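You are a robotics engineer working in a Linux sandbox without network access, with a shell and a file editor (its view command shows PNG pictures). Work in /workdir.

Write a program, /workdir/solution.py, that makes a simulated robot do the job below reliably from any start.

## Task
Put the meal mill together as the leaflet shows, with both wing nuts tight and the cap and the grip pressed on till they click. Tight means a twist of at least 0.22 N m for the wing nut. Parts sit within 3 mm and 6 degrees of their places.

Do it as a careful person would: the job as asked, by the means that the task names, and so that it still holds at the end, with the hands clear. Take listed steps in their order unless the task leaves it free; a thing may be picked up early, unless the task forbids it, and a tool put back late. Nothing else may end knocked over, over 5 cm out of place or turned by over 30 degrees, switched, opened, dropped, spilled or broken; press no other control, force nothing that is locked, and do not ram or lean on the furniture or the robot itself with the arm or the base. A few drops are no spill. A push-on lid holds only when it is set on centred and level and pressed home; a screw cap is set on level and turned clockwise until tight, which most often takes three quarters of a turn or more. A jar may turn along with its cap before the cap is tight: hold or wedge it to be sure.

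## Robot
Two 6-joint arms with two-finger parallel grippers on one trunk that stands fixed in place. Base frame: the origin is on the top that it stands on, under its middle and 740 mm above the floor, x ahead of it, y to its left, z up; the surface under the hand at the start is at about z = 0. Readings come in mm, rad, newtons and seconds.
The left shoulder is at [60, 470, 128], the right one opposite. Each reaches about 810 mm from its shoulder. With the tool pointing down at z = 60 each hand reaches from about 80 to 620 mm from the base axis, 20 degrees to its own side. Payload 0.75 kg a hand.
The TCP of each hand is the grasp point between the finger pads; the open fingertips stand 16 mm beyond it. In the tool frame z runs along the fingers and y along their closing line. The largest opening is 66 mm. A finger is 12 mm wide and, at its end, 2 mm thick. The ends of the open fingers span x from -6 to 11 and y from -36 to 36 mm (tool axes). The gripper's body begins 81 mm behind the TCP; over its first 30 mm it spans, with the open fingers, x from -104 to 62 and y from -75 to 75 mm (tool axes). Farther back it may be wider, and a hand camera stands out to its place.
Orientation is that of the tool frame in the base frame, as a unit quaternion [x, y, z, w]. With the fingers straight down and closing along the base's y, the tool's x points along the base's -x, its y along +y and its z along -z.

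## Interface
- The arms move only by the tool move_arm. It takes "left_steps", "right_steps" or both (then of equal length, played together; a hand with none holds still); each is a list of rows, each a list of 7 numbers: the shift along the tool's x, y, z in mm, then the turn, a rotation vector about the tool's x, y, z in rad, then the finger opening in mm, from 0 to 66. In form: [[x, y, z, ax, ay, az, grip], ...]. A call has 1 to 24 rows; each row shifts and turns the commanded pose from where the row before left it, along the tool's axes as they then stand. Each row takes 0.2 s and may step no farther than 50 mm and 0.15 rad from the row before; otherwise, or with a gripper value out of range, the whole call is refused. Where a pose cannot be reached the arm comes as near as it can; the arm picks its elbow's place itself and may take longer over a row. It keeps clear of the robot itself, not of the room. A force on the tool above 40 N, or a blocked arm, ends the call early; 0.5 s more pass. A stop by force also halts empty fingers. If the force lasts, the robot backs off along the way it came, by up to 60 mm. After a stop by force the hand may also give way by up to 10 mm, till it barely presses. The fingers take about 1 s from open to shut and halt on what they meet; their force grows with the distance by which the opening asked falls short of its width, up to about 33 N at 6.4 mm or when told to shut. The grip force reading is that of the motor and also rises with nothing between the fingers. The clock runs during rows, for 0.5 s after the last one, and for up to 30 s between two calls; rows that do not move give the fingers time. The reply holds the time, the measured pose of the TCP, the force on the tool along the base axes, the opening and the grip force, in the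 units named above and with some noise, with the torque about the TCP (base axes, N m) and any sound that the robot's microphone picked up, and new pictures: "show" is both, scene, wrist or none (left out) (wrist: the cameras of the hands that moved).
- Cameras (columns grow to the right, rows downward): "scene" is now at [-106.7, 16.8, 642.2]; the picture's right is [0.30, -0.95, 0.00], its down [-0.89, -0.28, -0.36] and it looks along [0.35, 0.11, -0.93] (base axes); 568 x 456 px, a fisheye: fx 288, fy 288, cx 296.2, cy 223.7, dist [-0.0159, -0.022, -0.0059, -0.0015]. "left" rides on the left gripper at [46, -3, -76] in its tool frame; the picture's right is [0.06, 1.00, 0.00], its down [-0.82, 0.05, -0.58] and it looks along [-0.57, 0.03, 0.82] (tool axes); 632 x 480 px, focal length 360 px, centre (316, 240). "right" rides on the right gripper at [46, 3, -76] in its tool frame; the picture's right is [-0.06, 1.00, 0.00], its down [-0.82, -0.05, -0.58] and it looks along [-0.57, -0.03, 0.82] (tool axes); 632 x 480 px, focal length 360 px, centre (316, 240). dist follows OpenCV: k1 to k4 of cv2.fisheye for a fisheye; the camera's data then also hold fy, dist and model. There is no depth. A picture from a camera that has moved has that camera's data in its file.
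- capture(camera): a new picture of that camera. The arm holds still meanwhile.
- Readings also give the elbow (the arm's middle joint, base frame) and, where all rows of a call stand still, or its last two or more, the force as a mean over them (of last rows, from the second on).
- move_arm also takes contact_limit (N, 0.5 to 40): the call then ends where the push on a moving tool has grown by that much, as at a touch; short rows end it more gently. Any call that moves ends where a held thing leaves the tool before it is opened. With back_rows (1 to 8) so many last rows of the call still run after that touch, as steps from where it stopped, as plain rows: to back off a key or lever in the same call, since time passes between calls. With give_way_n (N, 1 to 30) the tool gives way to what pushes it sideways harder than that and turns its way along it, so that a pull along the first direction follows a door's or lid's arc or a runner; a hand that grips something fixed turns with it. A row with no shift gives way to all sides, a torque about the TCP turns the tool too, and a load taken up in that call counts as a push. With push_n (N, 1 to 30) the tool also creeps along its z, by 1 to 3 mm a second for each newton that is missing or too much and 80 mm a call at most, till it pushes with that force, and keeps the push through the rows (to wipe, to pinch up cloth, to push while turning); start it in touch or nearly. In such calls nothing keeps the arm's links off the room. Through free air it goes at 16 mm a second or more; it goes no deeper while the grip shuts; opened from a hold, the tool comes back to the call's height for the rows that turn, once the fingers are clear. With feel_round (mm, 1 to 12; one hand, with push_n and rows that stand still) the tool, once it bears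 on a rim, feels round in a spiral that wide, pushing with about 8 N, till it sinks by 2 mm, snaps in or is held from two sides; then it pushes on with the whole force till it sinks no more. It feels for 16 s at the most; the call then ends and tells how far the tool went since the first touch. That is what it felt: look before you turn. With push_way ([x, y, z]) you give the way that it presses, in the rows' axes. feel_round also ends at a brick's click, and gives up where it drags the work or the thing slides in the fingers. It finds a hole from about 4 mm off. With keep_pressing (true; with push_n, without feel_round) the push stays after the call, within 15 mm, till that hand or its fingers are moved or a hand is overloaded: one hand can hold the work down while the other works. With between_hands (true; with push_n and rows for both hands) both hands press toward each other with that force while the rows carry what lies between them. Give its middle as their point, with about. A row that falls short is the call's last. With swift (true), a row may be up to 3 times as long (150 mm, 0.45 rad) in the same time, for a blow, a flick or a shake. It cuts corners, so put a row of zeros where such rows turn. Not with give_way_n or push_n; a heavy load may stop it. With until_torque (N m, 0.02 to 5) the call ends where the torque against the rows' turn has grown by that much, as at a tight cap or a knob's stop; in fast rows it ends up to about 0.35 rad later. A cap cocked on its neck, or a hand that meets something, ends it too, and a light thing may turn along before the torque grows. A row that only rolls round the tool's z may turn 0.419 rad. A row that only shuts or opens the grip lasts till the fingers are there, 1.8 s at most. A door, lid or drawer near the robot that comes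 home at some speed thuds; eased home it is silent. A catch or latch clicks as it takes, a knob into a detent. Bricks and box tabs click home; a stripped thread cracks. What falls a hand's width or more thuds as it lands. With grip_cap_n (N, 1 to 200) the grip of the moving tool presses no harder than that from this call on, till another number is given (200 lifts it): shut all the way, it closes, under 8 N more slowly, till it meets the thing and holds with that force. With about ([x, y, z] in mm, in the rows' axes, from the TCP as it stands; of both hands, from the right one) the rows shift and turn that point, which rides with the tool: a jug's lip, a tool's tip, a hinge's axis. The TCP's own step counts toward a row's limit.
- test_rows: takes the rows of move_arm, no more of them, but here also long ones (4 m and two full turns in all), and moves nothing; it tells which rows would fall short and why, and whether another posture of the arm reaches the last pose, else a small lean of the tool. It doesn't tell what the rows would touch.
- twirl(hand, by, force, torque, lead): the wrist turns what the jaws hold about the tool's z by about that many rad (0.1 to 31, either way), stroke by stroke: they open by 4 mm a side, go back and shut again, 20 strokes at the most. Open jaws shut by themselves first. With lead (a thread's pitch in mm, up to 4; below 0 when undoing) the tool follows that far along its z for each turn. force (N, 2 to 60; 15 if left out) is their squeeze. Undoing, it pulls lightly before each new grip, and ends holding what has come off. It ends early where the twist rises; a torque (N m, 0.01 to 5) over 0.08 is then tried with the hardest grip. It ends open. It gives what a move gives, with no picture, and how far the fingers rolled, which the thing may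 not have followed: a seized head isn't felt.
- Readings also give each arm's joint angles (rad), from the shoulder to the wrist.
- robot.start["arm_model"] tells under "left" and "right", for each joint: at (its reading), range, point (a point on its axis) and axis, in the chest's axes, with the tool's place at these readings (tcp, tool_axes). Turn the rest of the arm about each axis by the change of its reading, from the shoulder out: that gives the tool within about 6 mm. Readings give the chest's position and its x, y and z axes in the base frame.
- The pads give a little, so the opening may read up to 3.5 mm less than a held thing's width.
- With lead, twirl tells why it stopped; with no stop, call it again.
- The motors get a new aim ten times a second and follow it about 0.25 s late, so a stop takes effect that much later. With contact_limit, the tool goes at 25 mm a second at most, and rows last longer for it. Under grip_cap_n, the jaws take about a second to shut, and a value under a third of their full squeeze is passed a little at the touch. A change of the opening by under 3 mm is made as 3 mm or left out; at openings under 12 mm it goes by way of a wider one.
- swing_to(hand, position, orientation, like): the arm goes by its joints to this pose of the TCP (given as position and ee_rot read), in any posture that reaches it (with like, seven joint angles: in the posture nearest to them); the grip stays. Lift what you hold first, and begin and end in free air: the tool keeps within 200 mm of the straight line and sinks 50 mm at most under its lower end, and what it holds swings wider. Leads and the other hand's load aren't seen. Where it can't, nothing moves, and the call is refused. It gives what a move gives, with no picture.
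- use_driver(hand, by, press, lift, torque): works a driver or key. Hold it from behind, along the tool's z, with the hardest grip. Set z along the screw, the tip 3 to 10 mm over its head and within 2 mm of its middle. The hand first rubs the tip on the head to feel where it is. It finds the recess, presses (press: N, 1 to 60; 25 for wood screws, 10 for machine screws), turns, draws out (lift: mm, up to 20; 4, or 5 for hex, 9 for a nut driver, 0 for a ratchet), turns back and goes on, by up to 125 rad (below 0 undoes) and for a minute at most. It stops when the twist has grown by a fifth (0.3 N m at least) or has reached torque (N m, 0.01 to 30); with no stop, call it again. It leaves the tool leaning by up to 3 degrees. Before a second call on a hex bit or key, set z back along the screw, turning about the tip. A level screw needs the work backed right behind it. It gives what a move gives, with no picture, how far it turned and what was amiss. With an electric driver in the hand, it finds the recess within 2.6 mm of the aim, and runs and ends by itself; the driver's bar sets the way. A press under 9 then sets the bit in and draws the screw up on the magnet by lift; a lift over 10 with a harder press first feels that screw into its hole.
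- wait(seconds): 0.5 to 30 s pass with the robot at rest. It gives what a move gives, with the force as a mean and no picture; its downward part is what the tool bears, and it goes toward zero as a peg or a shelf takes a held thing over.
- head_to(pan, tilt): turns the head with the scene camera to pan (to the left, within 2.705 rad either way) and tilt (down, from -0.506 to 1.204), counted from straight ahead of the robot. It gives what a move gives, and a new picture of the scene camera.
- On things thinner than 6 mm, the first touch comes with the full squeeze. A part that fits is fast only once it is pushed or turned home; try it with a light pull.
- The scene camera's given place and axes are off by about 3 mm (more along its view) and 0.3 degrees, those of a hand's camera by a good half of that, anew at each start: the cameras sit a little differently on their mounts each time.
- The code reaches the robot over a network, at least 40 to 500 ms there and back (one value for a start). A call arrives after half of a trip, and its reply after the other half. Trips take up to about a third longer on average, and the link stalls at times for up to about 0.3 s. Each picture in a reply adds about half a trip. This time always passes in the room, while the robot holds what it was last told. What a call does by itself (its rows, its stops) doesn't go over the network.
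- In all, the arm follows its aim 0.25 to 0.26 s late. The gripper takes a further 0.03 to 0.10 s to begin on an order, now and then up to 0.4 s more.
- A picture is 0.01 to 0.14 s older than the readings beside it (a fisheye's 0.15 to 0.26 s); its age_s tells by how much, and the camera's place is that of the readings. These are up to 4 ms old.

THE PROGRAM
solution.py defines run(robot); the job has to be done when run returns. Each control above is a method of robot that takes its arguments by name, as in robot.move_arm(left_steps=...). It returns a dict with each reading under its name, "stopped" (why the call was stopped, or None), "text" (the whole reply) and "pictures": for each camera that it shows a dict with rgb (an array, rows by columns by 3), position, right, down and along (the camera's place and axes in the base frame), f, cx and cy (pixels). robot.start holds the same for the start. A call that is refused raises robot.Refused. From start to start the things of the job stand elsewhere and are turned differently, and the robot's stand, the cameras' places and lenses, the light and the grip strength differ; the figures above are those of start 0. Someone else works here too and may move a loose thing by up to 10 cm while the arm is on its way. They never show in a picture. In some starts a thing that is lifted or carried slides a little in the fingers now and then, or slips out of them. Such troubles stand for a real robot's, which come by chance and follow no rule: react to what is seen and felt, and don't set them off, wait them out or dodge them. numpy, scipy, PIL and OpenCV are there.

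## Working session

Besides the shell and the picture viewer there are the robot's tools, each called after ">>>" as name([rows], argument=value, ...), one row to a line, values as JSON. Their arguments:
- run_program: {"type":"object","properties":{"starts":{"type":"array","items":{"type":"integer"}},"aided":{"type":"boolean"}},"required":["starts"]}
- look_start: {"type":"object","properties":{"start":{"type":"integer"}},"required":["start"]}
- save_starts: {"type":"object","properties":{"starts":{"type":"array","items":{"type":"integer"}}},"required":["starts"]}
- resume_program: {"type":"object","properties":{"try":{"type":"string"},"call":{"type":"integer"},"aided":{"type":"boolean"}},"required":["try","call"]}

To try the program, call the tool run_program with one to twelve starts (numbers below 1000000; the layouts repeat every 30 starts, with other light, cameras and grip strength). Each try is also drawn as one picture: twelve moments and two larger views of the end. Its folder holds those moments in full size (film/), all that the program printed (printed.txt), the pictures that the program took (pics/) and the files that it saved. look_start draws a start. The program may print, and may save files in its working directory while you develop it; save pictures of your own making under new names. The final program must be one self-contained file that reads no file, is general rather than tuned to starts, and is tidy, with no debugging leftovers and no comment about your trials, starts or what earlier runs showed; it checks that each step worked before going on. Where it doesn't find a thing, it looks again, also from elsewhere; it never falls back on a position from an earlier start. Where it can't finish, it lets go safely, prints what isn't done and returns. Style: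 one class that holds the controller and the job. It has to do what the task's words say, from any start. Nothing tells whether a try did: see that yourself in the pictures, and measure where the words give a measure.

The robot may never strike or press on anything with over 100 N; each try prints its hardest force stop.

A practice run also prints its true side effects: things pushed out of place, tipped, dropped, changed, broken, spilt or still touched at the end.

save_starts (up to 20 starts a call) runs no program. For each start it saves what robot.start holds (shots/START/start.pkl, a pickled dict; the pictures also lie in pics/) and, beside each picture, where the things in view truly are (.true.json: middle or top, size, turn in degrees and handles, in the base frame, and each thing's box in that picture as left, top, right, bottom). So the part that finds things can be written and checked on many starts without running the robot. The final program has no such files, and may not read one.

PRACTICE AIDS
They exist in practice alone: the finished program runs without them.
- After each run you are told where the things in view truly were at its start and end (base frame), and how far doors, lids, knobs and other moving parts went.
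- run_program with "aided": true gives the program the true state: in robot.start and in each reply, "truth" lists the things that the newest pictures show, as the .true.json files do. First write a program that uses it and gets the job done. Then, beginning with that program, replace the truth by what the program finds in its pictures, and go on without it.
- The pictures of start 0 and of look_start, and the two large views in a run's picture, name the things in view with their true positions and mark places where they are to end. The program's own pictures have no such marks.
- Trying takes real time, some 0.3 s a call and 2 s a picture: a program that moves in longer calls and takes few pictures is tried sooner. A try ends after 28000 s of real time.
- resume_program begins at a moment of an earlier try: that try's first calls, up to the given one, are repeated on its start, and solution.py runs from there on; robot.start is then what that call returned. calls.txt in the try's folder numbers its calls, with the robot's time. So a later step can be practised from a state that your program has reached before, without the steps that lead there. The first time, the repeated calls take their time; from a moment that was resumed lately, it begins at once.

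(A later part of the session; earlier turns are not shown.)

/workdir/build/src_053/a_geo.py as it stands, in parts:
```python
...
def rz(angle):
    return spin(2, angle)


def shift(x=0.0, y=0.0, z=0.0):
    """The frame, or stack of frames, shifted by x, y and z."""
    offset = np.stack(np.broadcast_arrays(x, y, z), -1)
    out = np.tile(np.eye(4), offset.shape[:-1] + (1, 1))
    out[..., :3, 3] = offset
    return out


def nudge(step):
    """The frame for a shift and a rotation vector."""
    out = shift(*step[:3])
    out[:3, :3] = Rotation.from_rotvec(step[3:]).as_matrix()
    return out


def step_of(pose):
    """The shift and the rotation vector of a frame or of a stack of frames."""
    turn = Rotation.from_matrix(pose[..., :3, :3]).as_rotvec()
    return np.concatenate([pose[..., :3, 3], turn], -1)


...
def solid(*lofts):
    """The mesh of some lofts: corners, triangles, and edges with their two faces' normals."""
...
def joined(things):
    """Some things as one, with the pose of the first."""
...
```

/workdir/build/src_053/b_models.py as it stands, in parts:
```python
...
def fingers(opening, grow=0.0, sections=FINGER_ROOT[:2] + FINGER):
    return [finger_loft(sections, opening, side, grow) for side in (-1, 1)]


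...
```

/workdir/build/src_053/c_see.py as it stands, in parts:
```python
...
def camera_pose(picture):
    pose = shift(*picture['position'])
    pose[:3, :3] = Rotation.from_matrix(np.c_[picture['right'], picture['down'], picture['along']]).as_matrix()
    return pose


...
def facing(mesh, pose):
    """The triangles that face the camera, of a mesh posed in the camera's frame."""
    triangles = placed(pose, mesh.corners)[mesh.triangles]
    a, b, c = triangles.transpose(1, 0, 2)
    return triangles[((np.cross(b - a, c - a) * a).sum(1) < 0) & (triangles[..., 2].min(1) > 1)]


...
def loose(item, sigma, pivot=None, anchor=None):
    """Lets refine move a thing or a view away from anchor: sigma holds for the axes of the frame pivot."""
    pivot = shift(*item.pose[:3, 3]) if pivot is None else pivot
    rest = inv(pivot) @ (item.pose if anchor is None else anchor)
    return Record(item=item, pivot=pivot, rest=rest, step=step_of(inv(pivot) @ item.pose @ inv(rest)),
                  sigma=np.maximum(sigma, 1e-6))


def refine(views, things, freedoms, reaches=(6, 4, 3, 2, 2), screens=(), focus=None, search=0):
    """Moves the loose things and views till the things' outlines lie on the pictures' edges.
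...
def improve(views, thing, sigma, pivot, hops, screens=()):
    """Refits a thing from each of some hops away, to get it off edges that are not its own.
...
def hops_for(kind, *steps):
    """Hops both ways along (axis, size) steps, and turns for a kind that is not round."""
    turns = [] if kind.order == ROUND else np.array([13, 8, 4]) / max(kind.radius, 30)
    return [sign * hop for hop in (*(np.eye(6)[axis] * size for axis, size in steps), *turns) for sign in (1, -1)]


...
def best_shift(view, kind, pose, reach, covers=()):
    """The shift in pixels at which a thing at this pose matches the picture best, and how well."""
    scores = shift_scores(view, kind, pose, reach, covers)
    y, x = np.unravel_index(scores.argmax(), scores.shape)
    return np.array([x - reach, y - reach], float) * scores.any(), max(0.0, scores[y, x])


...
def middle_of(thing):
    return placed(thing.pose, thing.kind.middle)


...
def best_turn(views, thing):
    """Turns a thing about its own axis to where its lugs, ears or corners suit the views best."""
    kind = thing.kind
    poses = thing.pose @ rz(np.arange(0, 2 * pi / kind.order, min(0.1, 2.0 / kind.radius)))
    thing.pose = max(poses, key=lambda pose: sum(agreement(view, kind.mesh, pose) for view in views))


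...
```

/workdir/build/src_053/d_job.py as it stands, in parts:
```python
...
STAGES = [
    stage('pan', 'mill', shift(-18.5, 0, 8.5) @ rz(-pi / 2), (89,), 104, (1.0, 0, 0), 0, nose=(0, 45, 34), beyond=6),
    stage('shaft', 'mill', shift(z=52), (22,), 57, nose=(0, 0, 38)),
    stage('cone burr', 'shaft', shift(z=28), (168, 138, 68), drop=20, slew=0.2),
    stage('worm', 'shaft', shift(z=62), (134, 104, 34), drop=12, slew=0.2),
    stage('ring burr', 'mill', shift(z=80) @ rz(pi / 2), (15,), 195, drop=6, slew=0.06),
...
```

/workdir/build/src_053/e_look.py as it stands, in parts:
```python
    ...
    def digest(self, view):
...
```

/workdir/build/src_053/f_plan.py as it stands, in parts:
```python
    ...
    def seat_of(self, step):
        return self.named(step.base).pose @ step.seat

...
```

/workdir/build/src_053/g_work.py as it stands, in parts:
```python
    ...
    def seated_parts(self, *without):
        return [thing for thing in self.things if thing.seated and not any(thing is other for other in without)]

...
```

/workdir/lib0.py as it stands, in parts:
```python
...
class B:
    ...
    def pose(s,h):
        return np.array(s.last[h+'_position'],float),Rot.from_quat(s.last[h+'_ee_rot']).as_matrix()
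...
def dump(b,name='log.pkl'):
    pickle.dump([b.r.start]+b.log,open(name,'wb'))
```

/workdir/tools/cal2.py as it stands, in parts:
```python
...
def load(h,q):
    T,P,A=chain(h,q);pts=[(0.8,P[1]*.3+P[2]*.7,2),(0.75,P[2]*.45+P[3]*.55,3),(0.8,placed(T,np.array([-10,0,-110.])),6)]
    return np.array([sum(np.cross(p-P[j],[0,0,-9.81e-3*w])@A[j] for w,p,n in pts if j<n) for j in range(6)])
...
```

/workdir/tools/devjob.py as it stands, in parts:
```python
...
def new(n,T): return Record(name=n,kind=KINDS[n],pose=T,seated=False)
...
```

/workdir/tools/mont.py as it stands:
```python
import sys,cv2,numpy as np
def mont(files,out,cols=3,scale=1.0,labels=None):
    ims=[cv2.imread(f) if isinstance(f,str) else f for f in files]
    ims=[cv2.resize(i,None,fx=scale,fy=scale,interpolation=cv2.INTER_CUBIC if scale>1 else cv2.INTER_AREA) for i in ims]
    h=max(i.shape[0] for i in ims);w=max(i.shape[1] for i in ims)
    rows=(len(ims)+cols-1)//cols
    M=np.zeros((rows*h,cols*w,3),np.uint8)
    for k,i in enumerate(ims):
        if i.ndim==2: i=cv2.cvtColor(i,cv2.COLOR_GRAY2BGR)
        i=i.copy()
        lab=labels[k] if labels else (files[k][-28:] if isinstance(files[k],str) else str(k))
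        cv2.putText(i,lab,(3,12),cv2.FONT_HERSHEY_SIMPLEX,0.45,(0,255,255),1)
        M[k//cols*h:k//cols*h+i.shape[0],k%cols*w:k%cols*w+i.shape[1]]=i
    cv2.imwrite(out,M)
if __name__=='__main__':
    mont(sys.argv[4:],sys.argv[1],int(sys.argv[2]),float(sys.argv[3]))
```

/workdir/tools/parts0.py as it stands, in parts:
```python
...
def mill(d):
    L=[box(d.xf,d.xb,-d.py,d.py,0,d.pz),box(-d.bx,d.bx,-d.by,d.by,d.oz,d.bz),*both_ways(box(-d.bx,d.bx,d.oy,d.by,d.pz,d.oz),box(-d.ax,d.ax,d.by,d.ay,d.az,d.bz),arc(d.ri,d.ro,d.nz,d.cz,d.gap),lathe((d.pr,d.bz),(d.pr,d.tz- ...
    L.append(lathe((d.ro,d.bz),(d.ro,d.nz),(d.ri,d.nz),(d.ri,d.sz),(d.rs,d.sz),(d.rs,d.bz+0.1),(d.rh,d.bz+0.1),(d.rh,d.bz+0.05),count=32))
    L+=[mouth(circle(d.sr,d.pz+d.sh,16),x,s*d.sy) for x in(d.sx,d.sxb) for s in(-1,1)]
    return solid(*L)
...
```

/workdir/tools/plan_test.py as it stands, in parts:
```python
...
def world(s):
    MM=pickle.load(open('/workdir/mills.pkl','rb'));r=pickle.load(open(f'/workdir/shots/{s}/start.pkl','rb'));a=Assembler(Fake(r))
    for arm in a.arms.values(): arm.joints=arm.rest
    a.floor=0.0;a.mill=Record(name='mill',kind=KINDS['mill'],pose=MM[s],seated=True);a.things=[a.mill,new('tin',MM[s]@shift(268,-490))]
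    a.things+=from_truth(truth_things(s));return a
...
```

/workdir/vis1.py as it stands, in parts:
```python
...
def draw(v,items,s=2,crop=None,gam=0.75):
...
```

```bash
cd /workdir; cat src/e_look.py
```

```text
    # ----------------------------------------------------------------------- looking

    def look(self, camera):
        """Takes a picture and gives it its true pose, its edges and its colours."""
        picture = self.listen(self.robot.capture(camera=camera))['pictures'][camera]
        image = cv2.GaussianBlur(100 * picture['rgb'].astype(np.uint16), (0, 0), 0.7)
        view = Record(camera=camera, image=image, focal=picture['f'], dist=picture.get('dist'),
                      centre=np.array([picture['cx'], picture['cy']]) - 0.5, pose=camera_pose(picture), screens=[])
        if camera in SIDE:
            arm = self.arms[camera]
            view.joints, view.pose = arm.joints, self.pose_at(camera) @ arm.lens
            view.screens.append(facing(solid(*fingers(arm.opening, 0.9)), inv(arm.lens)))
        view.screens += [facing(self.arm_mesh(hand), inv(view.pose)) for hand in SIDE if hand != camera]
        self.digest(view)
        return view

    def digest(self, view):
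        view.clear = np.ones(view.image.shape[:2], np.uint8)
        for screen in view.screens:
            view.clear *= 1 - silhouette(view, screen)
        view.edges = edge_map(view.image) * view.clear[..., None]
        spots = self.shown(view, view.pose, WORK_AREA + (self.mill.pose[:3, 3] if self.mill else (300, 0, 0)))[1]
        if len(spots) > 15 or view.camera not in self.table_colour:
            self.table_colour[view.camera] = np.median(view.image[spots[:, 1], spots[:, 0]], axis=0)
        view.colours = colour_maps(view.image, view.clear, self.table_colour[view.camera])

    @staticmethod
    def shown(view, pose, points, border=4):
        """Which points this view's camera would show from a pose, and their pixels."""
        seen = placed(inv(pose), points)
        pixels = np.round(project(view, seen).clip(-9, 9999)).astype(int)
        shown = (seen[:, 2] > 1) & in_picture(view, pixels, border)
        shown[shown] = view.clear[pixels[shown, 1], pixels[shown, 0]] > 0
        return shown, pixels[shown]

    def viewpoints(self, hand, target, distances, elevations, rolls=(0,), turn=15):
        """The joint positions at which the hand's camera looks at a point."""
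        distance, elevation, heading, roll = np.array(
            list(product(distances, elevations, range(0, 360, turn), rolls)), float).T
        tools = pointing(radians(heading), radians(55 - elevation)) @ rz(radians(roll))
        cameras = tools @ self.arms[hand].lens
        tools[:, :3, 3] = target - cameras[:, :3, 3] - cameras[:, :3, 2] * distance[:, None]
        joints = self.joints_for(hand, tools)
        return joints[joint_room(joints) > 0.05]

    def face(self, hand, target, radius, distances, elevations, cost_of, keep_off=(), floor=50.0):
        """Takes the hand's camera to a clear view of a point. cost_of judges the lines of sight."""
        arm = self.arms[hand]
        choices = self.viewpoints(hand, target, distances, elevations)
        eyes = (self.pose_at(hand, choices) @ arm.lens)[:, :3, 3]
        costs = cost_of(target - eyes) + norm((choices - arm.joints) * JOINT_LEVER, axis=1) / 1800
        points = np.concatenate([self.obstacles(hand), *keep_off])
        around = points[norm(points - target, axis=1) > radius] - target
        tries = 3
        for i in np.argsort(costs):
            ray = unit(eyes[i] - target)
            ahead = around[(around @ ray > 0) & (around @ ray < norm(eyes[i] - target))]
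            if (tries and norm(np.cross(ahead, ray), axis=1).min(initial=99) > 9
                    and self.clearance(hand, choices[i], points, FULL_OPENING, floor, 22) >= 22):
                arm.order, tries = FULL_OPENING, tries - 1
                if self.travel(hand, choices[i]):
                    return True
        return False

    # ------------------------------------------------------------------- calibrating

    def find_mill(self):
        """Finds the mill's body, the largest red thing, with the head's camera."""
        kind = KINDS['mill']
        for pan, tilt in ((0.0, 1.1), (0.3, 0.95), (-0.3, 0.95)):
            self.note(self.robot.head_to(pan=pan, tilt=tilt))
            view = self.look('scene')
            spots = ground(view, np.dstack(np.indices(view.clear.shape)[::-1]), 40)
            red = (view.colours['red'] > 127) & (abs(spots - (375, 0, 40)) < (275, 450, 1)).all(2)
            count, _, sizes, centres = cv2.connectedComponentsWithStats(
                cv2.morphologyEx(red.astype(np.uint8), cv2.MORPH_OPEN, np.ones((5, 5))))
            if count > 1:
                x, y, _ = ground(view, centres[1 + sizes[1:, cv2.CC_STAT_AREA].argmax()], 45)
                mill = Record(name='mill', kind=kind, seated=True)
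                starts = [shift(x, y) @ rz(radians(yaw)) for yaw in range(-40, 41, 10)]
                locate([view], mill, starts, 30, (10, 10, 0, 0, 0, 0.2))
                if mill.score > 0.4:
                    self.mill = mill
                    self.things.append(mill)
                    return True
        return False

    def find_clutter(self):
        """Finds the tall things at the back of the table, which the arms have to keep off."""
        view = self.look('scene')
        spots = list(product(range(400, 800, 90), range(-630, 631, 90)))
        for name, yaws in (('leaflet', range(-45, 46, 15)), ('tin', [0])):
            thing = Record(name=name, kind=KINDS[name], seated=False)
            starts = [shift(x, y) @ rz(radians(yaw)) for x, y in spots for yaw in yaws]
            locate([view], thing, starts, 60, (20, 20, 0, 0, 0, 0.2), keep=5)
            if thing.score > 0.25:
                self.things.append(thing)

    def fit_lens(self, hand, views):
        """Finds where the camera truly sits on the hand, from the open fingers in its pictures."""
        arm, steps = self.arms[hand], []
        for view in views:
            seen = Record(**{**vars(view), 'pose': arm.given_lens, 'screens': [], 'edges': edge_map(view.image)})
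            tips = Record(kind=Record(mesh=solid(*fingers(FULL_OPENING, 0, FINGER)), colour=None), pose=np.eye(4))
            offset, _ = best_shift(seen, tips.kind, tips.pose, 20)
            free = loose(seen, (2, 2, 2, 0.003, 0.003, 0.003), seen.pose)
            free.step[:2] = -offset * 100 / seen.focal
            seen.pose = seen.pose @ nudge(free.step)
            refine([seen], [tips], [free], (10, 6, 4, 3, 2, 2))
            steps.append(free.step)
        arm.lens = arm.given_lens @ nudge(np.median(steps, axis=0))

    def sight_mill(self, view, reach):
        """Finds the mill in a hand's picture and keeps that for the calibration."""
        mill = self.mill
        offset, _ = best_shift(view, mill.kind, mill.pose, reach)
        view.pose = view.pose @ nudge([0, 0, 0, offset[1] / view.focal, -offset[0] / view.focal, 0])
        refine([view], [mill], [loose(view, (30, 30, 30, 0.2, 0.2, 0.2), mill.pose @ shift(z=70))],
               (14, 10, 7, 5, 3, 2, 2))
        if mill.fit > 0.4 and mill.count > 300:
            self.sightings.append((view.camera, view.joints, inv(view.pose) @ mill.pose))

    def fit_arms(self):
        """Finds the joint offsets, the hands' mounts and the mill's pose that suit all sightings."""
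        first, middle = self.mill.pose, shift(z=70)

        def apply(x):
            self.mill.pose = shift(x[0], x[1]) @ first @ rz(x[2] / 300)
            for (hand, arm), (offsets, mount, base) in zip(self.arms.items(), x[3:].reshape(2, 3, 6)):
                shoulder = shift(*SHOULDER[hand])
                arm.offsets, arm.mount = offsets / 150, nudge(mount / (3, 3, 3, 1000, 1000, 1000))
                arm.base = shoulder @ nudge(base / (5, 5, 5, 1500, 1500, 1500)) @ inv(shoulder)

        def residuals(x):
            apply(x)
            errors = np.array([inv(self.mill.pose @ middle) @ self.pose_at(hand, joints) @ self.arms[hand].lens
                               @ seen @ middle for hand, joints, seen in self.sightings])
            return np.r_[(step_of(errors) * (1, 1, 1, 120, 120, 120)).ravel(), 0.06 * x]

        best = least_squares(residuals, np.zeros(39), loss='soft_l1').x
        self.misfit = residuals(best)[:-39].reshape(-1, 6)  # dev
        apply(best)

    def tour(self, hand, goals):
        """Takes a picture from each of some joint positions high over the table."""
        arm, goals, views = self.arms[hand], list(goals), []
        while goals:
            goal = goals.pop(int(norm((goals - arm.joints) * JOINT_LEVER, axis=1).argmin()))
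            if self.travel(hand, goal, 35):
                views.append(self.look(hand))
        self.park(hand)
        return views

    def calibrate(self):
        """Shows the mill to each hand's camera from widely different postures. Returns the views."""
        views = []
        for hand in SIDE:
            points, choices = self.obstacles(hand), []
            for distance in range(280, 700, 50):
                if len(choices) < 120 or distance < 450:
                    choices += [q for q in self.viewpoints(hand, placed(self.mill.pose, (0, 0, 70)), [distance],
                                                           range(15, 90, 8), (-30, 0, 30))
                                if self.clearance(hand, q, points, floor=225) >= 36]
            choices, chosen = np.array(choices), [self.arms[hand].joints]
            for _ in range(9):
                chosen.append(choices[norm(choices[:, None] - chosen, axis=2).min(1).argmax()])
            own = self.tour(hand, chosen[1:])
            for view in own:
                self.sight_mill(view, 60)
            self.fit_lens(hand, own)
            self.arms[hand].view = Record(**{key: getattr(own[0], key)
                                             for key in ('image', 'clear', 'focal', 'centre', 'dist')})
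            views += own
        for again in (True, False):
            self.fit_arms()
            self.sightings = []
            for view in views:
                view.pose = self.pose_at(view.camera, view.joints) @ self.arms[view.camera].lens
                if again:
                    self.sight_mill(view, 12)
        return views

    # ----------------------------------------------------------------- finding things

    def covered(self, view, pose, spots):
        """Which spots this view's camera would show well from a pose."""
        rays = pose[:3, 3] - spots
        return self.shown(view, pose, spots, 30)[0] & (norm(rays, axis=1) < 560) & (unit(rays)[:, 2] > 0.7)

    def survey(self, views):
        """Adds views from above till they show each spot of the work area twice."""
        spots = placed(self.mill.pose, WORK_AREA)
        for hand in SIDE:
            own = spots[:, 1] * SIDE[hand] < 20
            points = self.obstacles(hand)
            choices = np.concatenate([self.viewpoints(hand, spot, (400,), (65, 85), turn=45)
                                      for spot in spots[own][::5]])
            cover = np.array([self.covered(self.arms[hand].view, pose, spots) & own
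                              for pose in self.pose_at(hand, choices) @ self.arms[hand].lens])
            need, goals = 2.0 - sum((self.covered(view, view.pose, spots) for view in views), 0 * spots[:, 0]), []
            while len(goals) < 9:
                gains = cover @ need.clip(0, 2) ** 2 * self.random.uniform(0.9, 1.0, len(cover))
                best = gains.argmax()
                if gains[best] < 12:
                    break
                if self.clearance(hand, choices[best], points, floor=215) >= 36:
                    goals.append(choices[best])
                    need -= cover[best]
                cover[norm(choices - choices[best], axis=1) < 0.25] = False
            views += self.tour(hand, goals)
        self.floor = 0.0
        return views

    def levels_at(self, name, point):
        """The heights at which a thing of this name could rest near a point."""
        levels = {0.0, 12.0} if name == 'bridge' else {0.0}
        for thing in self.things:
            if thing.name in SHELVES and name not in SHELVES:
                *size, level = SHELVES[thing.name]
                if (abs(placed(inv(thing.pose), point)[:2]) < np.add(size, 8)).all():
                    levels.add(level)
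        return levels

    def fitted(self, views, name, middle, reach, slack=0.0):
        """A thing of this name for each way in which it can rest near a point, fitted to the views."""
        kind, trials, lean = KINDS[name], [], 0.002
        groups = [resting_poses(kind, *middle[:2], level, int(np.clip(300 / kind.radius, 4, 18)), [rest])
                  for level in self.levels_at(name, middle) for rest in kind.rests]
        if name == 'shaft' and middle[2] > 60:
            upright = Record(kind=kind, pose=shift(*middle[:2], 6))
            groups, lean = [[pose @ rz(yaw) for pose in leaning_poses(upright, (9,)) for yaw in (0, 0.5, 1.0)]], 0.02
        for starts in groups:
            trials.append(Record(name=name, kind=kind, seated=False, sure=False))
            trials[-1].views = locate(views, trials[-1], starts, reach, (5, 5, 0.3, lean, lean, 0.2),
                                      keep=2 + 3 * (lean > 0.01), slack=slack)
        return trials

    def weigh(self, views, name, middle):
        """A thing of this name near a point, placed and scored by the views that show it best."""
        radius = KINDS[name].radius
        ring = (middle + circle(min(radius * 0.6, 40), 0, 8))[None]
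        merits = [sample(view, view.open, ring).mean() ** 2 * scale_at(view, middle)
                  * unit(view.pose[:3, 3] - middle)[2] for view in views]
        views = [views[i] for i in np.argsort(merits)[:-5:-1] if merits[i] > 0.3 * max(merits)]
        leads = []
        for thing in self.fitted(views[:1], name, middle, 6 + radius / (2 if name == 'pan' else 4)) if views else ():
            doubt = 0.12 * sum(n == name and norm(spot - middle_of(thing)) < 15 for n, spot in self.misses)
            doubt += 0.15 * (name == 'shaft' and middle[2] < 60)
            doubt -= 0.1 * any(radius < 25 and norm(middle_of(t) - middle) < 100 for t in self.all_named('board'))
            del thing.views
            leads.append(Record(name=name, thing=thing, views=views, doubt=doubt,
                                score=match(views, thing.kind, thing.pose, 3) - doubt))
        return max(leads, key=lambda lead: lead.score, default=Record(name=name, score=0.0))

    def find(self, views, names, faintest=0.2):
        """Finds things of these names in the views and adds them to the known ones."""
        low, high = placed(self.mill.pose, WORK_AREA).min(0) - 60, placed(self.mill.pose, WORK_AREA).max(0) + 60
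        cells = np.dstack(np.meshgrid(*(np.arange(low[i], high[i], CELL) for i in (0, 1)), indexing='ij'))
        for view in views:
            view.open = view.clear * ~cover(view, Record(kind=Record(mesh=FEET), pose=np.eye(4)))
            for thing in self.things:
                if thing.name not in SHELVES or thing is self.mill:
                    view.open *= ~cover(view, thing, 10)
                    explain(view, thing)
        names = list(names)
        for shelves, least in ((True, 0.2), (False, 0.4), (False, faintest)):
            leads = self.leads(views, [name for name in names if (name in SHELVES) == shelves], cells)
            while True:
                lead = max((t for t in leads if t.name in names and t.score > least),
                           key=lambda t: t.score, default=None)
                if lead is None:
                    break
                thing, before = lead.thing, lead.score
                lead.score = thing.score = match(lead.views, thing.kind, thing.pose, 3) - lead.doubt
                if lead.score > before - 0.01:
                    self.adopt(thing, views)
                    names.remove(thing.name)
                    lead.score = 0.0

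    def leads(self, views, names, cells):
        """Things of these names, weighed at the spots where their colours show."""
        votes, leads = {}, []
        for name in dict.fromkeys(names):
            kind = KINDS[name]
            heights = (40,) if name == 'hopper' else (12, 30) if kind.radius < 25 else (12,)
            colour = 'steel' if name == 'pan' else kind.colour
            for z in heights:
                if (colour, z) not in votes:
                    votes[colour, z] = colour_vote(views, colour, np.insert(cells, 2, z, axis=2))
            spots = likely_spots(kind, [votes[colour, z] for z in heights], cells, 7)
            if name == 'shaft':
                spots[:0] = [placed(t.pose, (0, y, 104)) for t in self.all_named('block') for y in (-30, 30)]
            for number, spot in enumerate(spots):
                leads.append(self.weigh(views, name, spot))
                if kind.radius > 60 and number and max(t.score for t in leads if t.name == name) > 0.42:
                    break
        return leads

    def adopt(self, thing, views):
        """Adds a thing to the known ones, so that nothing else is seen in its place."""
        self.things.append(thing)
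        for view in views:
            if thing.name not in SHELVES:
                explain(view, thing)
            else:
                view.colours['brown'] *= ~cover(view, thing)
        if thing.name == 'bridge' and thing.pose[2, 3] > 6 and not self.all_named('rest'):
            self.things.append(Record(name='rest', kind=KINDS['rest'], seated=False, pose=shift(z=-12) @ thing.pose))

    def all_named(self, name):
        return [thing for thing in self.things if thing.name == name]

    def is_seated(self, name):
        return any(thing.seated for thing in self.all_named(name))

    def missing(self):
        """The names of the parts that have not been found."""
        names = [step.name for step in STAGES]
        for thing in self.things:
            if thing.name in names:
                names.remove(thing.name)
        return names

    def forget(self, thing):
        """Drops a part that is no longer where it was, and notes that place."""
        self.things = [other for other in self.things if other is not thing]
        self.misses.append((thing.name, middle_of(thing)))

    def views_of(self, middle, radius, distance, elevation, count=1, earlier=()):
        """Pictures of a point on the table, from as many sides."""
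        views = list(earlier)

        def cost_of(rays):
            steep = abs(np.degrees(np.arcsin(unit(rays)[:, 2])) + elevation) / 40
            alike = sum((unit(rays) @ view.pose[:3, 2] - 0.7).clip(0, 1) * 8 for view in views)
            return steep + alike + norm(rays, axis=1) / 150 + self.random.uniform(0, 0.1, len(rays))

        for _ in range(count):
            for hand in sorted(SIDE, key=lambda hand: norm(SHOULDER[hand] - middle)):
                self.park(OTHER[hand])
                if self.face(hand, middle, radius, distance + np.array([0, 40, 90]), (42, 54, 64, 75, 85), cost_of):
                    views.append(self.look(hand))
                    break
        return views

    def search(self, name, everywhere):
        """Looks for a lost part around where it was last, or on the whole table."""
        spots = [spot for missed, spot in self.misses if missed == name]
        if everywhere or not spots:
            for hand in SIDE:
                self.park(hand)
                self.open_to(hand, FULL_OPENING)
            views = self.survey([])
        else:
            views = self.views_of(spots[-1] * (1, 1, 0), 90, 340, 78, 3)
        self.find(views, self.missing(), 0.13)

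    def recognise(self, views, names, middle, reach):
        """The thing, of any of these names, that close views show near a point. The first name is likeliest."""
        best = max((trial for name, way in product(names, (1, -1))
                    for trial in self.fitted(views[::way], name, middle, reach, SLACK)),
                   key=lambda trial: trial.score + 0.02 * (trial.name == names[0]))
        if best.kind.order in (2, 4) and abs(best.pose[2, 2]) > 0.9:
            best_turn(best.views, best)
            locate(views, best, [best.pose], 1, (2, 2, 0.5, 0.002, 0.002, 0.05), slack=SLACK)
        if 0.2 < best.score < 0.55 and best.name != 'shaft':
            leaning = Record(**vars(best))
            locate(views, leaning, leaning_poses(best), 5, (5, 5, 3, 0.1, 0.1, 0.2), keep=5, slack=SLACK)
            best = leaning if leaning.score > best.score + 0.1 else best
        if best.score < 0.45 and best.name != 'shaft' and best.kind.radius > 35:
            for way in (1, -1):
                propped = Record(**vars(best))
                locate(views[::way], propped, propped_poses(best.kind, *middle[:2]), reach, (5, 5, 5, 0.1, 0.1, 0.2),
                       keep=6, slack=SLACK)
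                best = propped if propped.score > max(0.42, best.score + 0.05) else best
        del best.views
        return best

    def inspect(self, thing):
        """Looks closely at a loose part, and finds out what it is and how it rests.

        Returns whether it is the part that it was taken for.
        """
        name, kind, middle, views = thing.name, thing.kind, middle_of(thing), []
        for elevation in (62, 62) if name == 'shaft' else (75, 45):
            views = self.views_of(middle, kind.radius + 12, 130 + kind.radius * 1.3, elevation, earlier=views)
        if not views:
            if not thing.sure:
                self.forget(thing)
            return False
        doubted = self.missing() + [t.name for t in self.things if t.kind.grips and not t.sure]
        rivals = {other for other in doubted if other != name and KINDS[other].colour == kind.colour
                  and 0.6 < KINDS[other].radius / kind.radius < 1.6 and kind.radius < 45 and not thing.sure}
        for reach in np.array([12, 36]) + kind.radius / 4:
            best = self.recognise(views, [name, *sorted(rivals)], middle, reach)
            if best.score > 0.35:
                break
        known = [t for t in self.loose_parts(thing) if norm(middle_of(t) - middle_of(best)) < 8]
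        if best.score < 0.35 or any(t.sure or t.name == best.name for t in known):
            self.forget(thing)
            return False
        if best.name != name and best.name not in self.missing():
            double = min((t for t in self.all_named(best.name) if not t.sure), key=lambda t: t.score)
            double.name, double.kind = name, kind
        vars(thing).update(vars(best), sure=True)
        return best.name == name
```

```bash
cd /workdir; cat tools/dev.py; cat runs/053_start215/pics/407_right.json; echo; cat ex/pre.py; echo ----; cat ex/post.py; for s in 214 216 217 218 219 220 221 222 223; do echo $s $(ls runs/053_start$s/pics/*.png | wc -l); done
```

```text
"""dev helpers: load the pieces in src/ as one namespace, draw overlays, fit dimensions"""
import sys,glob,pickle,os,time,json,linecache
sys.path[:0]=['/workdir','/workdir/tools']
SOURCE=''.join(open(_f).read() for _f in sorted(glob.glob(os.environ.get('SRC','/workdir/src')+'/[a-z]_*.py')))
linecache.cache['full.py']=(len(SOURCE),None,SOURCE.splitlines(True),'full.py')
exec(compile(SOURCE,'full.py','exec'))
from mont import mont
np.set_printoptions(precision=2,suppress=True,linewidth=200)
def cam_pose(p):
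    T=shift(*p['position']);T[:3,:3]=Rotation.from_matrix(np.array([p['right'],p['down'],p['along']]).T).as_matrix();return T
def read_pose(r,h):
    T=shift(*r[h+'_position']);T[:3,:3]=Rotation.from_quat(r[h+'_ee_rot']).as_matrix();return T
def raw_view(p,pose=None,screens=()):
    image=cv2.GaussianBlur(p['rgb'].astype(np.float32),(0,0),0.7)
    return Record(image=image,rgb=p['rgb'],focal=p['f'],centre=np.array([p['cx'],p['cy']])-0.5,dist=p.get('dist'),pose=cam_pose(p) if pose is None else pose,screens=list(screens),edges=edge_map(image),clear=np.ones(image.shape[:2],np.float32))
def draw(v,things,s=2,crop=None,gam=0.75,at=None,screens=(),dots=True):
    src=getattr(v,'rgb',None);src=v.image if src is None else src
    im=cv2.resize((255*(src[:,:,::-1]/255)**gam).astype(np.uint8),None,fx=s,fy=s,interpolation=cv2.INTER_CUBIC);allu=[]
    F=[(t,facing(t.kind.mesh,inv(v.pose)@t.pose)) for t in (*things,*screens)]
    for k,t in enumerate(things):
        u=outline(v,t.kind.mesh,t.pose,[*v.screens,*(f for a,f in F if a is not t)],spacing=7/s).pixels;allu.append(u)
        if dots:
            for x,y in (u+0.5)*s-0.5: cv2.circle(im,(int(x*16),int(y*16)),9,[(0,255,0),(255,0,255),(255,255,0)][k%3],-1,cv2.LINE_AA,4)
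    if crop:
        cw,ch=(crop,crop) if np.isscalar(crop) else crop
        u=pixels_of(v,np.array([at])) if at is not None else allu[0] if allu and len(allu[0]) else np.array([[316,240]])
        c=((u.min(0)+u.max(0))/2*s).astype(int);x0=int(np.clip(c[0]-cw//2,0,max(0,im.shape[1]-cw)));y0=int(np.clip(c[1]-ch//2,0,max(0,im.shape[0]-ch)));im=im[y0:y0+ch,x0:x0+cw]
    return np.ascontiguousarray(im if v.dist is not None else im[::-1,::-1])
def dimfit(make,d,views,poses,fixed=(),reaches=(4,3,2,2,1.5),prior=2.0,sig=(3,3,3,.02,.02,.02),verbose=True,poses0=None):
    "each view has its own world pose of the thing, with a prior sig in the thing's axes"
    d=dict(d);d0=dict(d);names=[k for k in d if k not in fixed];nd=len(names);P0=list(poses0 or poses);poses=list(poses);W=np.array(sig,float)**-2
    for reach in reaches:
        m=make(Record(**d));dV=[(make(Record(**{**d,k:d[k]+0.01})).corners-m.corners)/0.01 for k in names];obs=[]
        for v,T in zip(views,poses):
            o=outline(v,m,T,v.screens,2);obs.append((o,*find_edges(v,o,reach)) if len(o.points) else None)
        x=np.zeros(nd)
        for it in range(4):
            N=nd+6*len(views);H=np.zeros((N,N));g=np.zeros(N)
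            H[:nd,:nd]+=np.eye(nd)/prior**2;g[:nd]+=(x+[d[k]-d0[k] for k in names])/prior**2;rs=[]
            for i,(v,ob) in enumerate(zip(views,obs)):
                T=poses[i];k=np.arange(nd+6*i,nd+6*i+6);H[k,k]+=W;g[k]+=W*step_of(inv(P0[i])@T)
                if ob is None: continue
                o,goal,w=ob;E=m.edges[o.edge];dp=[a[E[:,0]]*(1-o.share[:,None])+a[E[:,1]]*o.share[:,None] for a in dV]
                p=o.points+sum(a*b for a,b in zip(dp,x))
                f=lambda T,p:((pixels_of(v,placed(T,p))-goal)*o.normals).sum(1)
                r=f(T,p)
                J=np.stack([(f(T,p+0.01*a)-r)/0.01 for a in dp]+[(f(T@nudge(e),p)-r)/e.sum() for e in np.diag([.01]*3+[1e-4]*3)],1)
                c=max(0.5,reach*0.25);ww=w/(1+(r/c)**2)**2/c**2/4
                ix=np.r_[:nd,k];H[np.ix_(ix,ix)]+=J.T@(J*ww[:,None]);g[ix]+=J.T@(ww*r);rs.append((w*(abs(r)<0.9)).mean())
            s=-np.linalg.solve(H,g);x+=s[:nd]
            poses=[T@nudge(s[nd+6*i:nd+6*i+6]) for i,T in enumerate(poses)]
        for k,a in zip(names,x): d[k]+=a
    sd=np.sqrt(np.diag(inv(H)))[:nd]
    if verbose: print(' '.join('%s=%.2f(%.2f)'%(k,d[k],s) for k,s in zip(names,sd)));print('fit',np.round(rs,2))
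    return d,poses
{"position": [199.4, -14.5, 149.0], "right": [-0.0712, 0.9954, 0.0644], "down": [-0.0463, -0.0677, 0.9966], "along": [0.9964, 0.068, 0.0509], "f": 360.4, "cx": 316.0, "cy": 240.0, "age_s": 0.046}
# temporary: after a slip the part is taken from the truth
for arm in a.arms.values(): arm.width=0
_fit=a.fit_part
def fit(st):
    for k in range(3):
        try: return _fit(st)
        except InterruptedError as e:
            a.say('SLIP',e)
            for h in SIDE: a.park(h)
            a.look('scene');T=a.robot.truth
            if isinstance(T,dict): T=T['things']
            for t in T:
                if NAME.get(t['name'],t['name'])==st.name and t['centre'][2]<60:
                    a.say('  truth',t);n,P=truth_pose(t);c=min((x for x in a.things if x.name==n and not x.seated),key=lambda x:norm(x.pose[:2,3]-P[:2,3]))
                    if c.pose[2,3]>30: c.pose=P
Dev=type(a);Dev.fit_part=lambda self,st:fit(st)
----
M=a.mill.pose
ok=a.face('right',placed(M,(-20,0,25)),70,(170,220,270),(10,18,25,32),lambda r:3*abs(unit(r)[:,1])+3*abs(unit(r)[:,2])-3*unit(r)[:,0]+norm(r,axis=1)/200,floor=15)
v=a.look('right');a.say(ok,v.n,v.pose[:3,3]-M[:3,3])
214 288
216 277
217 305
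218 271
219 390
220 300
221 286
222 358
223 293
```

```bash
cd /workdir; cat > tools/ring_test.py <<'E'
"how the ring that stayed high in 053_start215 fits its pictures"
from plan_test import *
run='/workdir/runs/053_start215/pics/'
def pic(n):
    f=glob.glob(run+'%03d_*.png'%n)[0];p=json.load(open(f[:-4]+'.json'));p['rgb']=cv2.imread(f)[:,:,::-1].copy();return p
a=world(5);M=shift(340,-30,0);a.mill.pose=M;a.things=[a.mill]
for st,yaw in zip(STAGES[:4],(0,0,0,pi/2)):
    t=new(st.name,a.seat_of(st)@rz(yaw));t.seated=True;a.things.append(t)
def view_of(n):
    p=pic(n);v=Record(camera='right',image=cv2.GaussianBlur(100*p['rgb'].astype(np.uint16),(0,0),0.7),focal=p['f'],dist=None,centre=np.array([p['cx'],p['cy']])-0.5,pose=camera_pose(p),screens=[facing(solid(*fingers(66,0.9)),inv(a.arms['right'].lens))],rgb=p['rgb'])
    a.table_colour['right']=np.array([17000,17000,16000.]);a.digest(v)
    g=joined(a.seated_parts());best=None;p0=v.pose
    for dz in (-8,0,8):
      for dx in (-8,0,8):
        v.pose=shift(dx,0,dz)@p0
        offset,_=best_shift(v,g.kind,g.pose,70);v.pose=v.pose@nudge([0,0,0,offset[1]/v.focal,-offset[0]/v.focal,0])
        refine([v],[g],[loose(v,(30,30,30,.2,.2,.2),M@shift(z=90))],(14,10,7,5,3,2,2))
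        if best is None or g.fit>best[0]: best=g.fit,v.pose
    v.pose=best[1];print(n,'mill fit %.2f'%best[0],v.pose[:3,3]);return v
V={n:view_of(n) for n in (407,411,414,416)};pickle.dump(V,open('/tmp/ringV.pkl','wb'))
st=STAGES[4];home=a.seat_of(st);screens=a.seated_parts();sigma=(1,1,3,.02,.02,.1)
def show(w,t):
    e=step_of(inv(home)@t.pose);print(w,'d',home[:3,:3]@e[:3],'r',np.degrees(home[:3,:3]@e[3:]),'fit %.2f'%t.fit,t.count)
ims=[]
for ns in ([407],[407,411],[407,411,414,416]):
    views=[V[n] for n in ns];t=new('ring burr',home);print(ns)
    improve(views,t,sigma,shift(*middle_of(t)),hops_for(t.kind,(0,2.5),(1,2.5),(2,2.5)),screens);show(' now',t)
    if len(ns)==1: ims.append(draw(views[0],[t],2,(640,480),screens=screens))
    for d in (0,6,12,18):
        t.pose=shift(z=d)@home;best_turn(views,t);refine(views,[t],[loose(t,sigma)],(9,5,3,2),screens);show('  d%d'%d,t)
    for d in (0,6):
        t.pose=shift(z=d)@home
        improve(views,t,(1.5,1.5,3,.1,.1,.1),shift(*middle_of(t)),hops_for(t.kind,(2,3),(3,.1),(4,.1)),screens);show(' tilt d%d'%d,t)
    if len(ns)==1: ims.append(draw(views[0],[t],2,(640,480),screens=screens))
cv2.imwrite('/workdir/view/a.png',np.hstack(ims))
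E
cd tools; python ring_test.py
```

```text
407 mill fit 0.25 [203.84 -10.   170.42]
411 mill fit 0.64 [140.01 -21.04 272.25]
414 mill fit 0.61 [ 460.22 -254.38  228.49]
416 mill fit 0.66 [ 115.57 -150.91  227.  ]
[407]
 now d [0.06 0.26 1.35] r [-0.29  0.39  0.24] fit 0.10 172
  d0 d [-0.04 -0.07 -0.06] r [-0.02 -0.01 90.4 ] fit 0.02 161
  d6 d [-0.01 -0.06  6.52] r [-0.18  0.19 88.41] fit 0.07 241
  d12 d [ 0.18  0.35 12.73] r [ 0.39 -0.06 62.02] fit 0.11 262
  d18 d [ 0.04  0.52 17.03] r [ 0.05 -0.58 63.29] fit 0.16 275
 tilt d0 d [-1.11  0.05  1.49] r [ 1.09  4.57 -0.26] fit 0.12 194
 tilt d6 d [ 0.01 -0.47  6.47] r [-0.61  0.02  0.41] fit 0.07 206
[407, 411]
 now d [ 0.11 -0.17  1.31] r [-0.86  0.47  0.  ] fit 0.24 311
  d0 d [-0.17  0.07  0.96] r [-0.56  0.99  0.26] fit 0.23 308
  d6 d [-0.3   0.34  6.7 ] r [  -0.21   -1.23 -179.53] fit 0.21 360
  d12 d [-0.14  0.48 12.72] r [ 0.08 -0.08 -0.38] fit 0.15 376
  d18 d [-0.06  0.56 18.71] r [ -0.16   0.32 170.57] fit 0.19 446
 tilt d0 d [-2.72 -0.64  3.62] r [-4.43  7.19  0.58] fit 0.32 334
 tilt d6 d [-0.88 -0.47  6.7 ] r [-3.95  1.02  0.47] fit 0.25 354
[407, 411, 414, 416]
 now d [-0.11 -0.13  1.48] r [-1.29  0.51  0.3 ] fit 0.30 551
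  d0 d [-0.22  0.06  1.22] r [-0.86  0.93  0.58] fit 0.27 545
  d6 d [0.12 0.22 5.78] r [-1.2   1.13  0.83] fit 0.30 615
  d12 d [ 0.3   0.3  11.66] r [-0.03  0.88 -0.41] fit 0.22 658
  d18 d [-0.15  0.48 17.97] r [ 0.48 -0.04 64.38] fit 0.18 828
 tilt d0 d [-1.62 -0.76  3.13] r [-4.29  6.19  0.73] fit 0.44 584
 tilt d6 d [-1.64 -0.69  3.11] r [-4.38  6.22  0.67] fit 0.43 587
```

View /workdir/view/a.png

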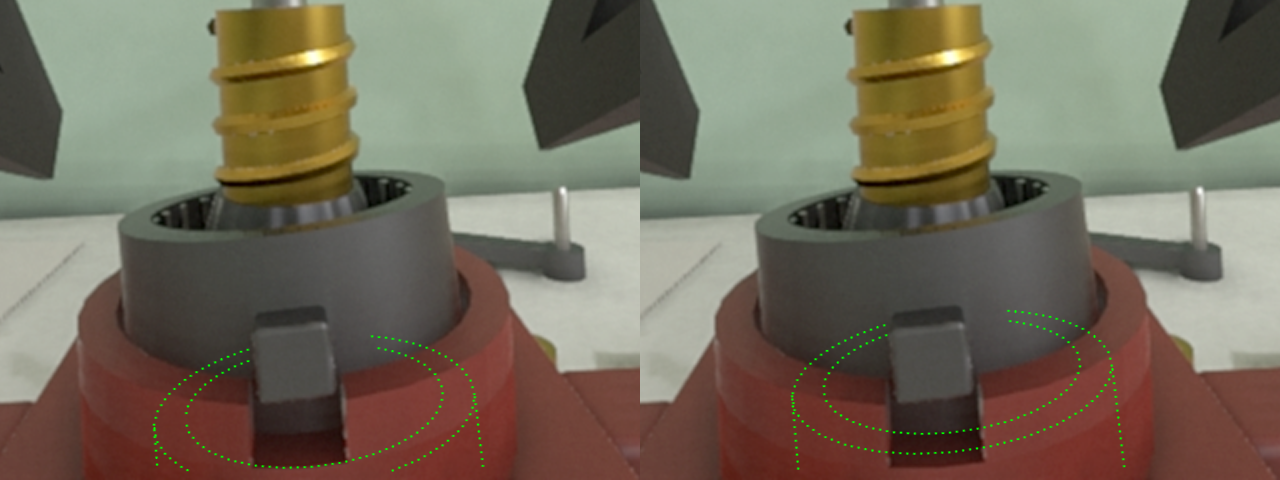

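```bash
cd /workdir/tools; python - <<'E'
s=open('ring_test.py').read()
s=s.replace("for dz in (-8,0,8):\n      for dx in (-8,0,8):","for dz in (-12,-6,0,6):\n      for dx,dy in product((-6,0,6,12),(-14,-7,0)):").replace("shift(dx,0,dz)@p0","shift(dx,dy,dz)@p0")
open('ring_test.py','w').write(s)
E
python ring_test.py
```

```text
407 mill fit 0.54 [211.78 -31.77 144.88]
411 mill fit 0.64 [140.01 -21.   272.24]
414 mill fit 0.62 [ 460.17 -254.36  228.57]
416 mill fit 0.67 [ 115.55 -150.91  226.46]
[407]
 now d [-0.27  0.33  3.5 ] r [-0.65  1.59  0.48] fit 0.32 216
  d0 d [-0.34  0.11  0.91] r [ -0.44   0.22 104.93] fit 0.21 204
  d6 d [0.12 0.48 5.75] r [-0.37  0.97  0.64] fit 0.34 223
  d12 d [-0.25  0.37 12.33] r [-0.19  0.24 81.04] fit 0.21 233
  d18 d [-0.05  0.58 18.36] r [-0.27  0.22  0.69] fit 0.12 283
 tilt d0 d [-0.07 -0.59  2.69] r [-3.83  5.03  1.33] fit 0.68 212
 tilt d6 d [-0.11 -0.59  2.71] r [-3.83  5.04  1.26] fit 0.68 211
[407, 411]
 now d [-0.59 -0.01  1.73] r [-1.24  3.15  0.19] fit 0.36 348
  d0 d [-0.58  0.23  1.16] r [-0.61  0.57  0.38] fit 0.29 356
  d6 d [-0.21  0.43  5.79] r [  -1.79   -0.78 -179.38] fit 0.36 370
  d12 d [-0.37  0.37 12.22] r [-0.67 -0.01  0.77] fit 0.23 403
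  d18 d [ 0.07  0.63 18.46] r [   0.06   -0.9  -179.52] fit 0.20 486
 tilt d0 d [-0.68 -0.61  2.83] r [-3.92  5.12  0.01] fit 0.65 357
 tilt d6 d [-0.87 -0.56  2.85] r [-3.85  5.2   1.28] fit 0.67 349
[407, 411, 414, 416]
 now d [-1.06 -0.54  2.94] r [-3.8   5.16  0.21] fit 0.65 594
  d0 d [-0.3   0.13  1.23] r [-1.01  0.89  0.39] fit 0.32 585
  d6 d [-0.05  0.43  5.69] r [-0.57  1.2   0.75] fit 0.38 632
  d12 d [ 0.11  0.46 11.46] r [-0.51  1.01  0.89] fit 0.24 687
  d18 d [-0.09  0.62 18.19] r [  0.51   0.55 179.92] fit 0.23 838
 tilt d0 d [-1.24 -0.54  2.91] r [-4.08  5.5   1.4 ] fit 0.63 592
 tilt d6 d [-1.27 -0.53  2.94] r [-4.06  5.51  1.42] fit 0.62 592
```

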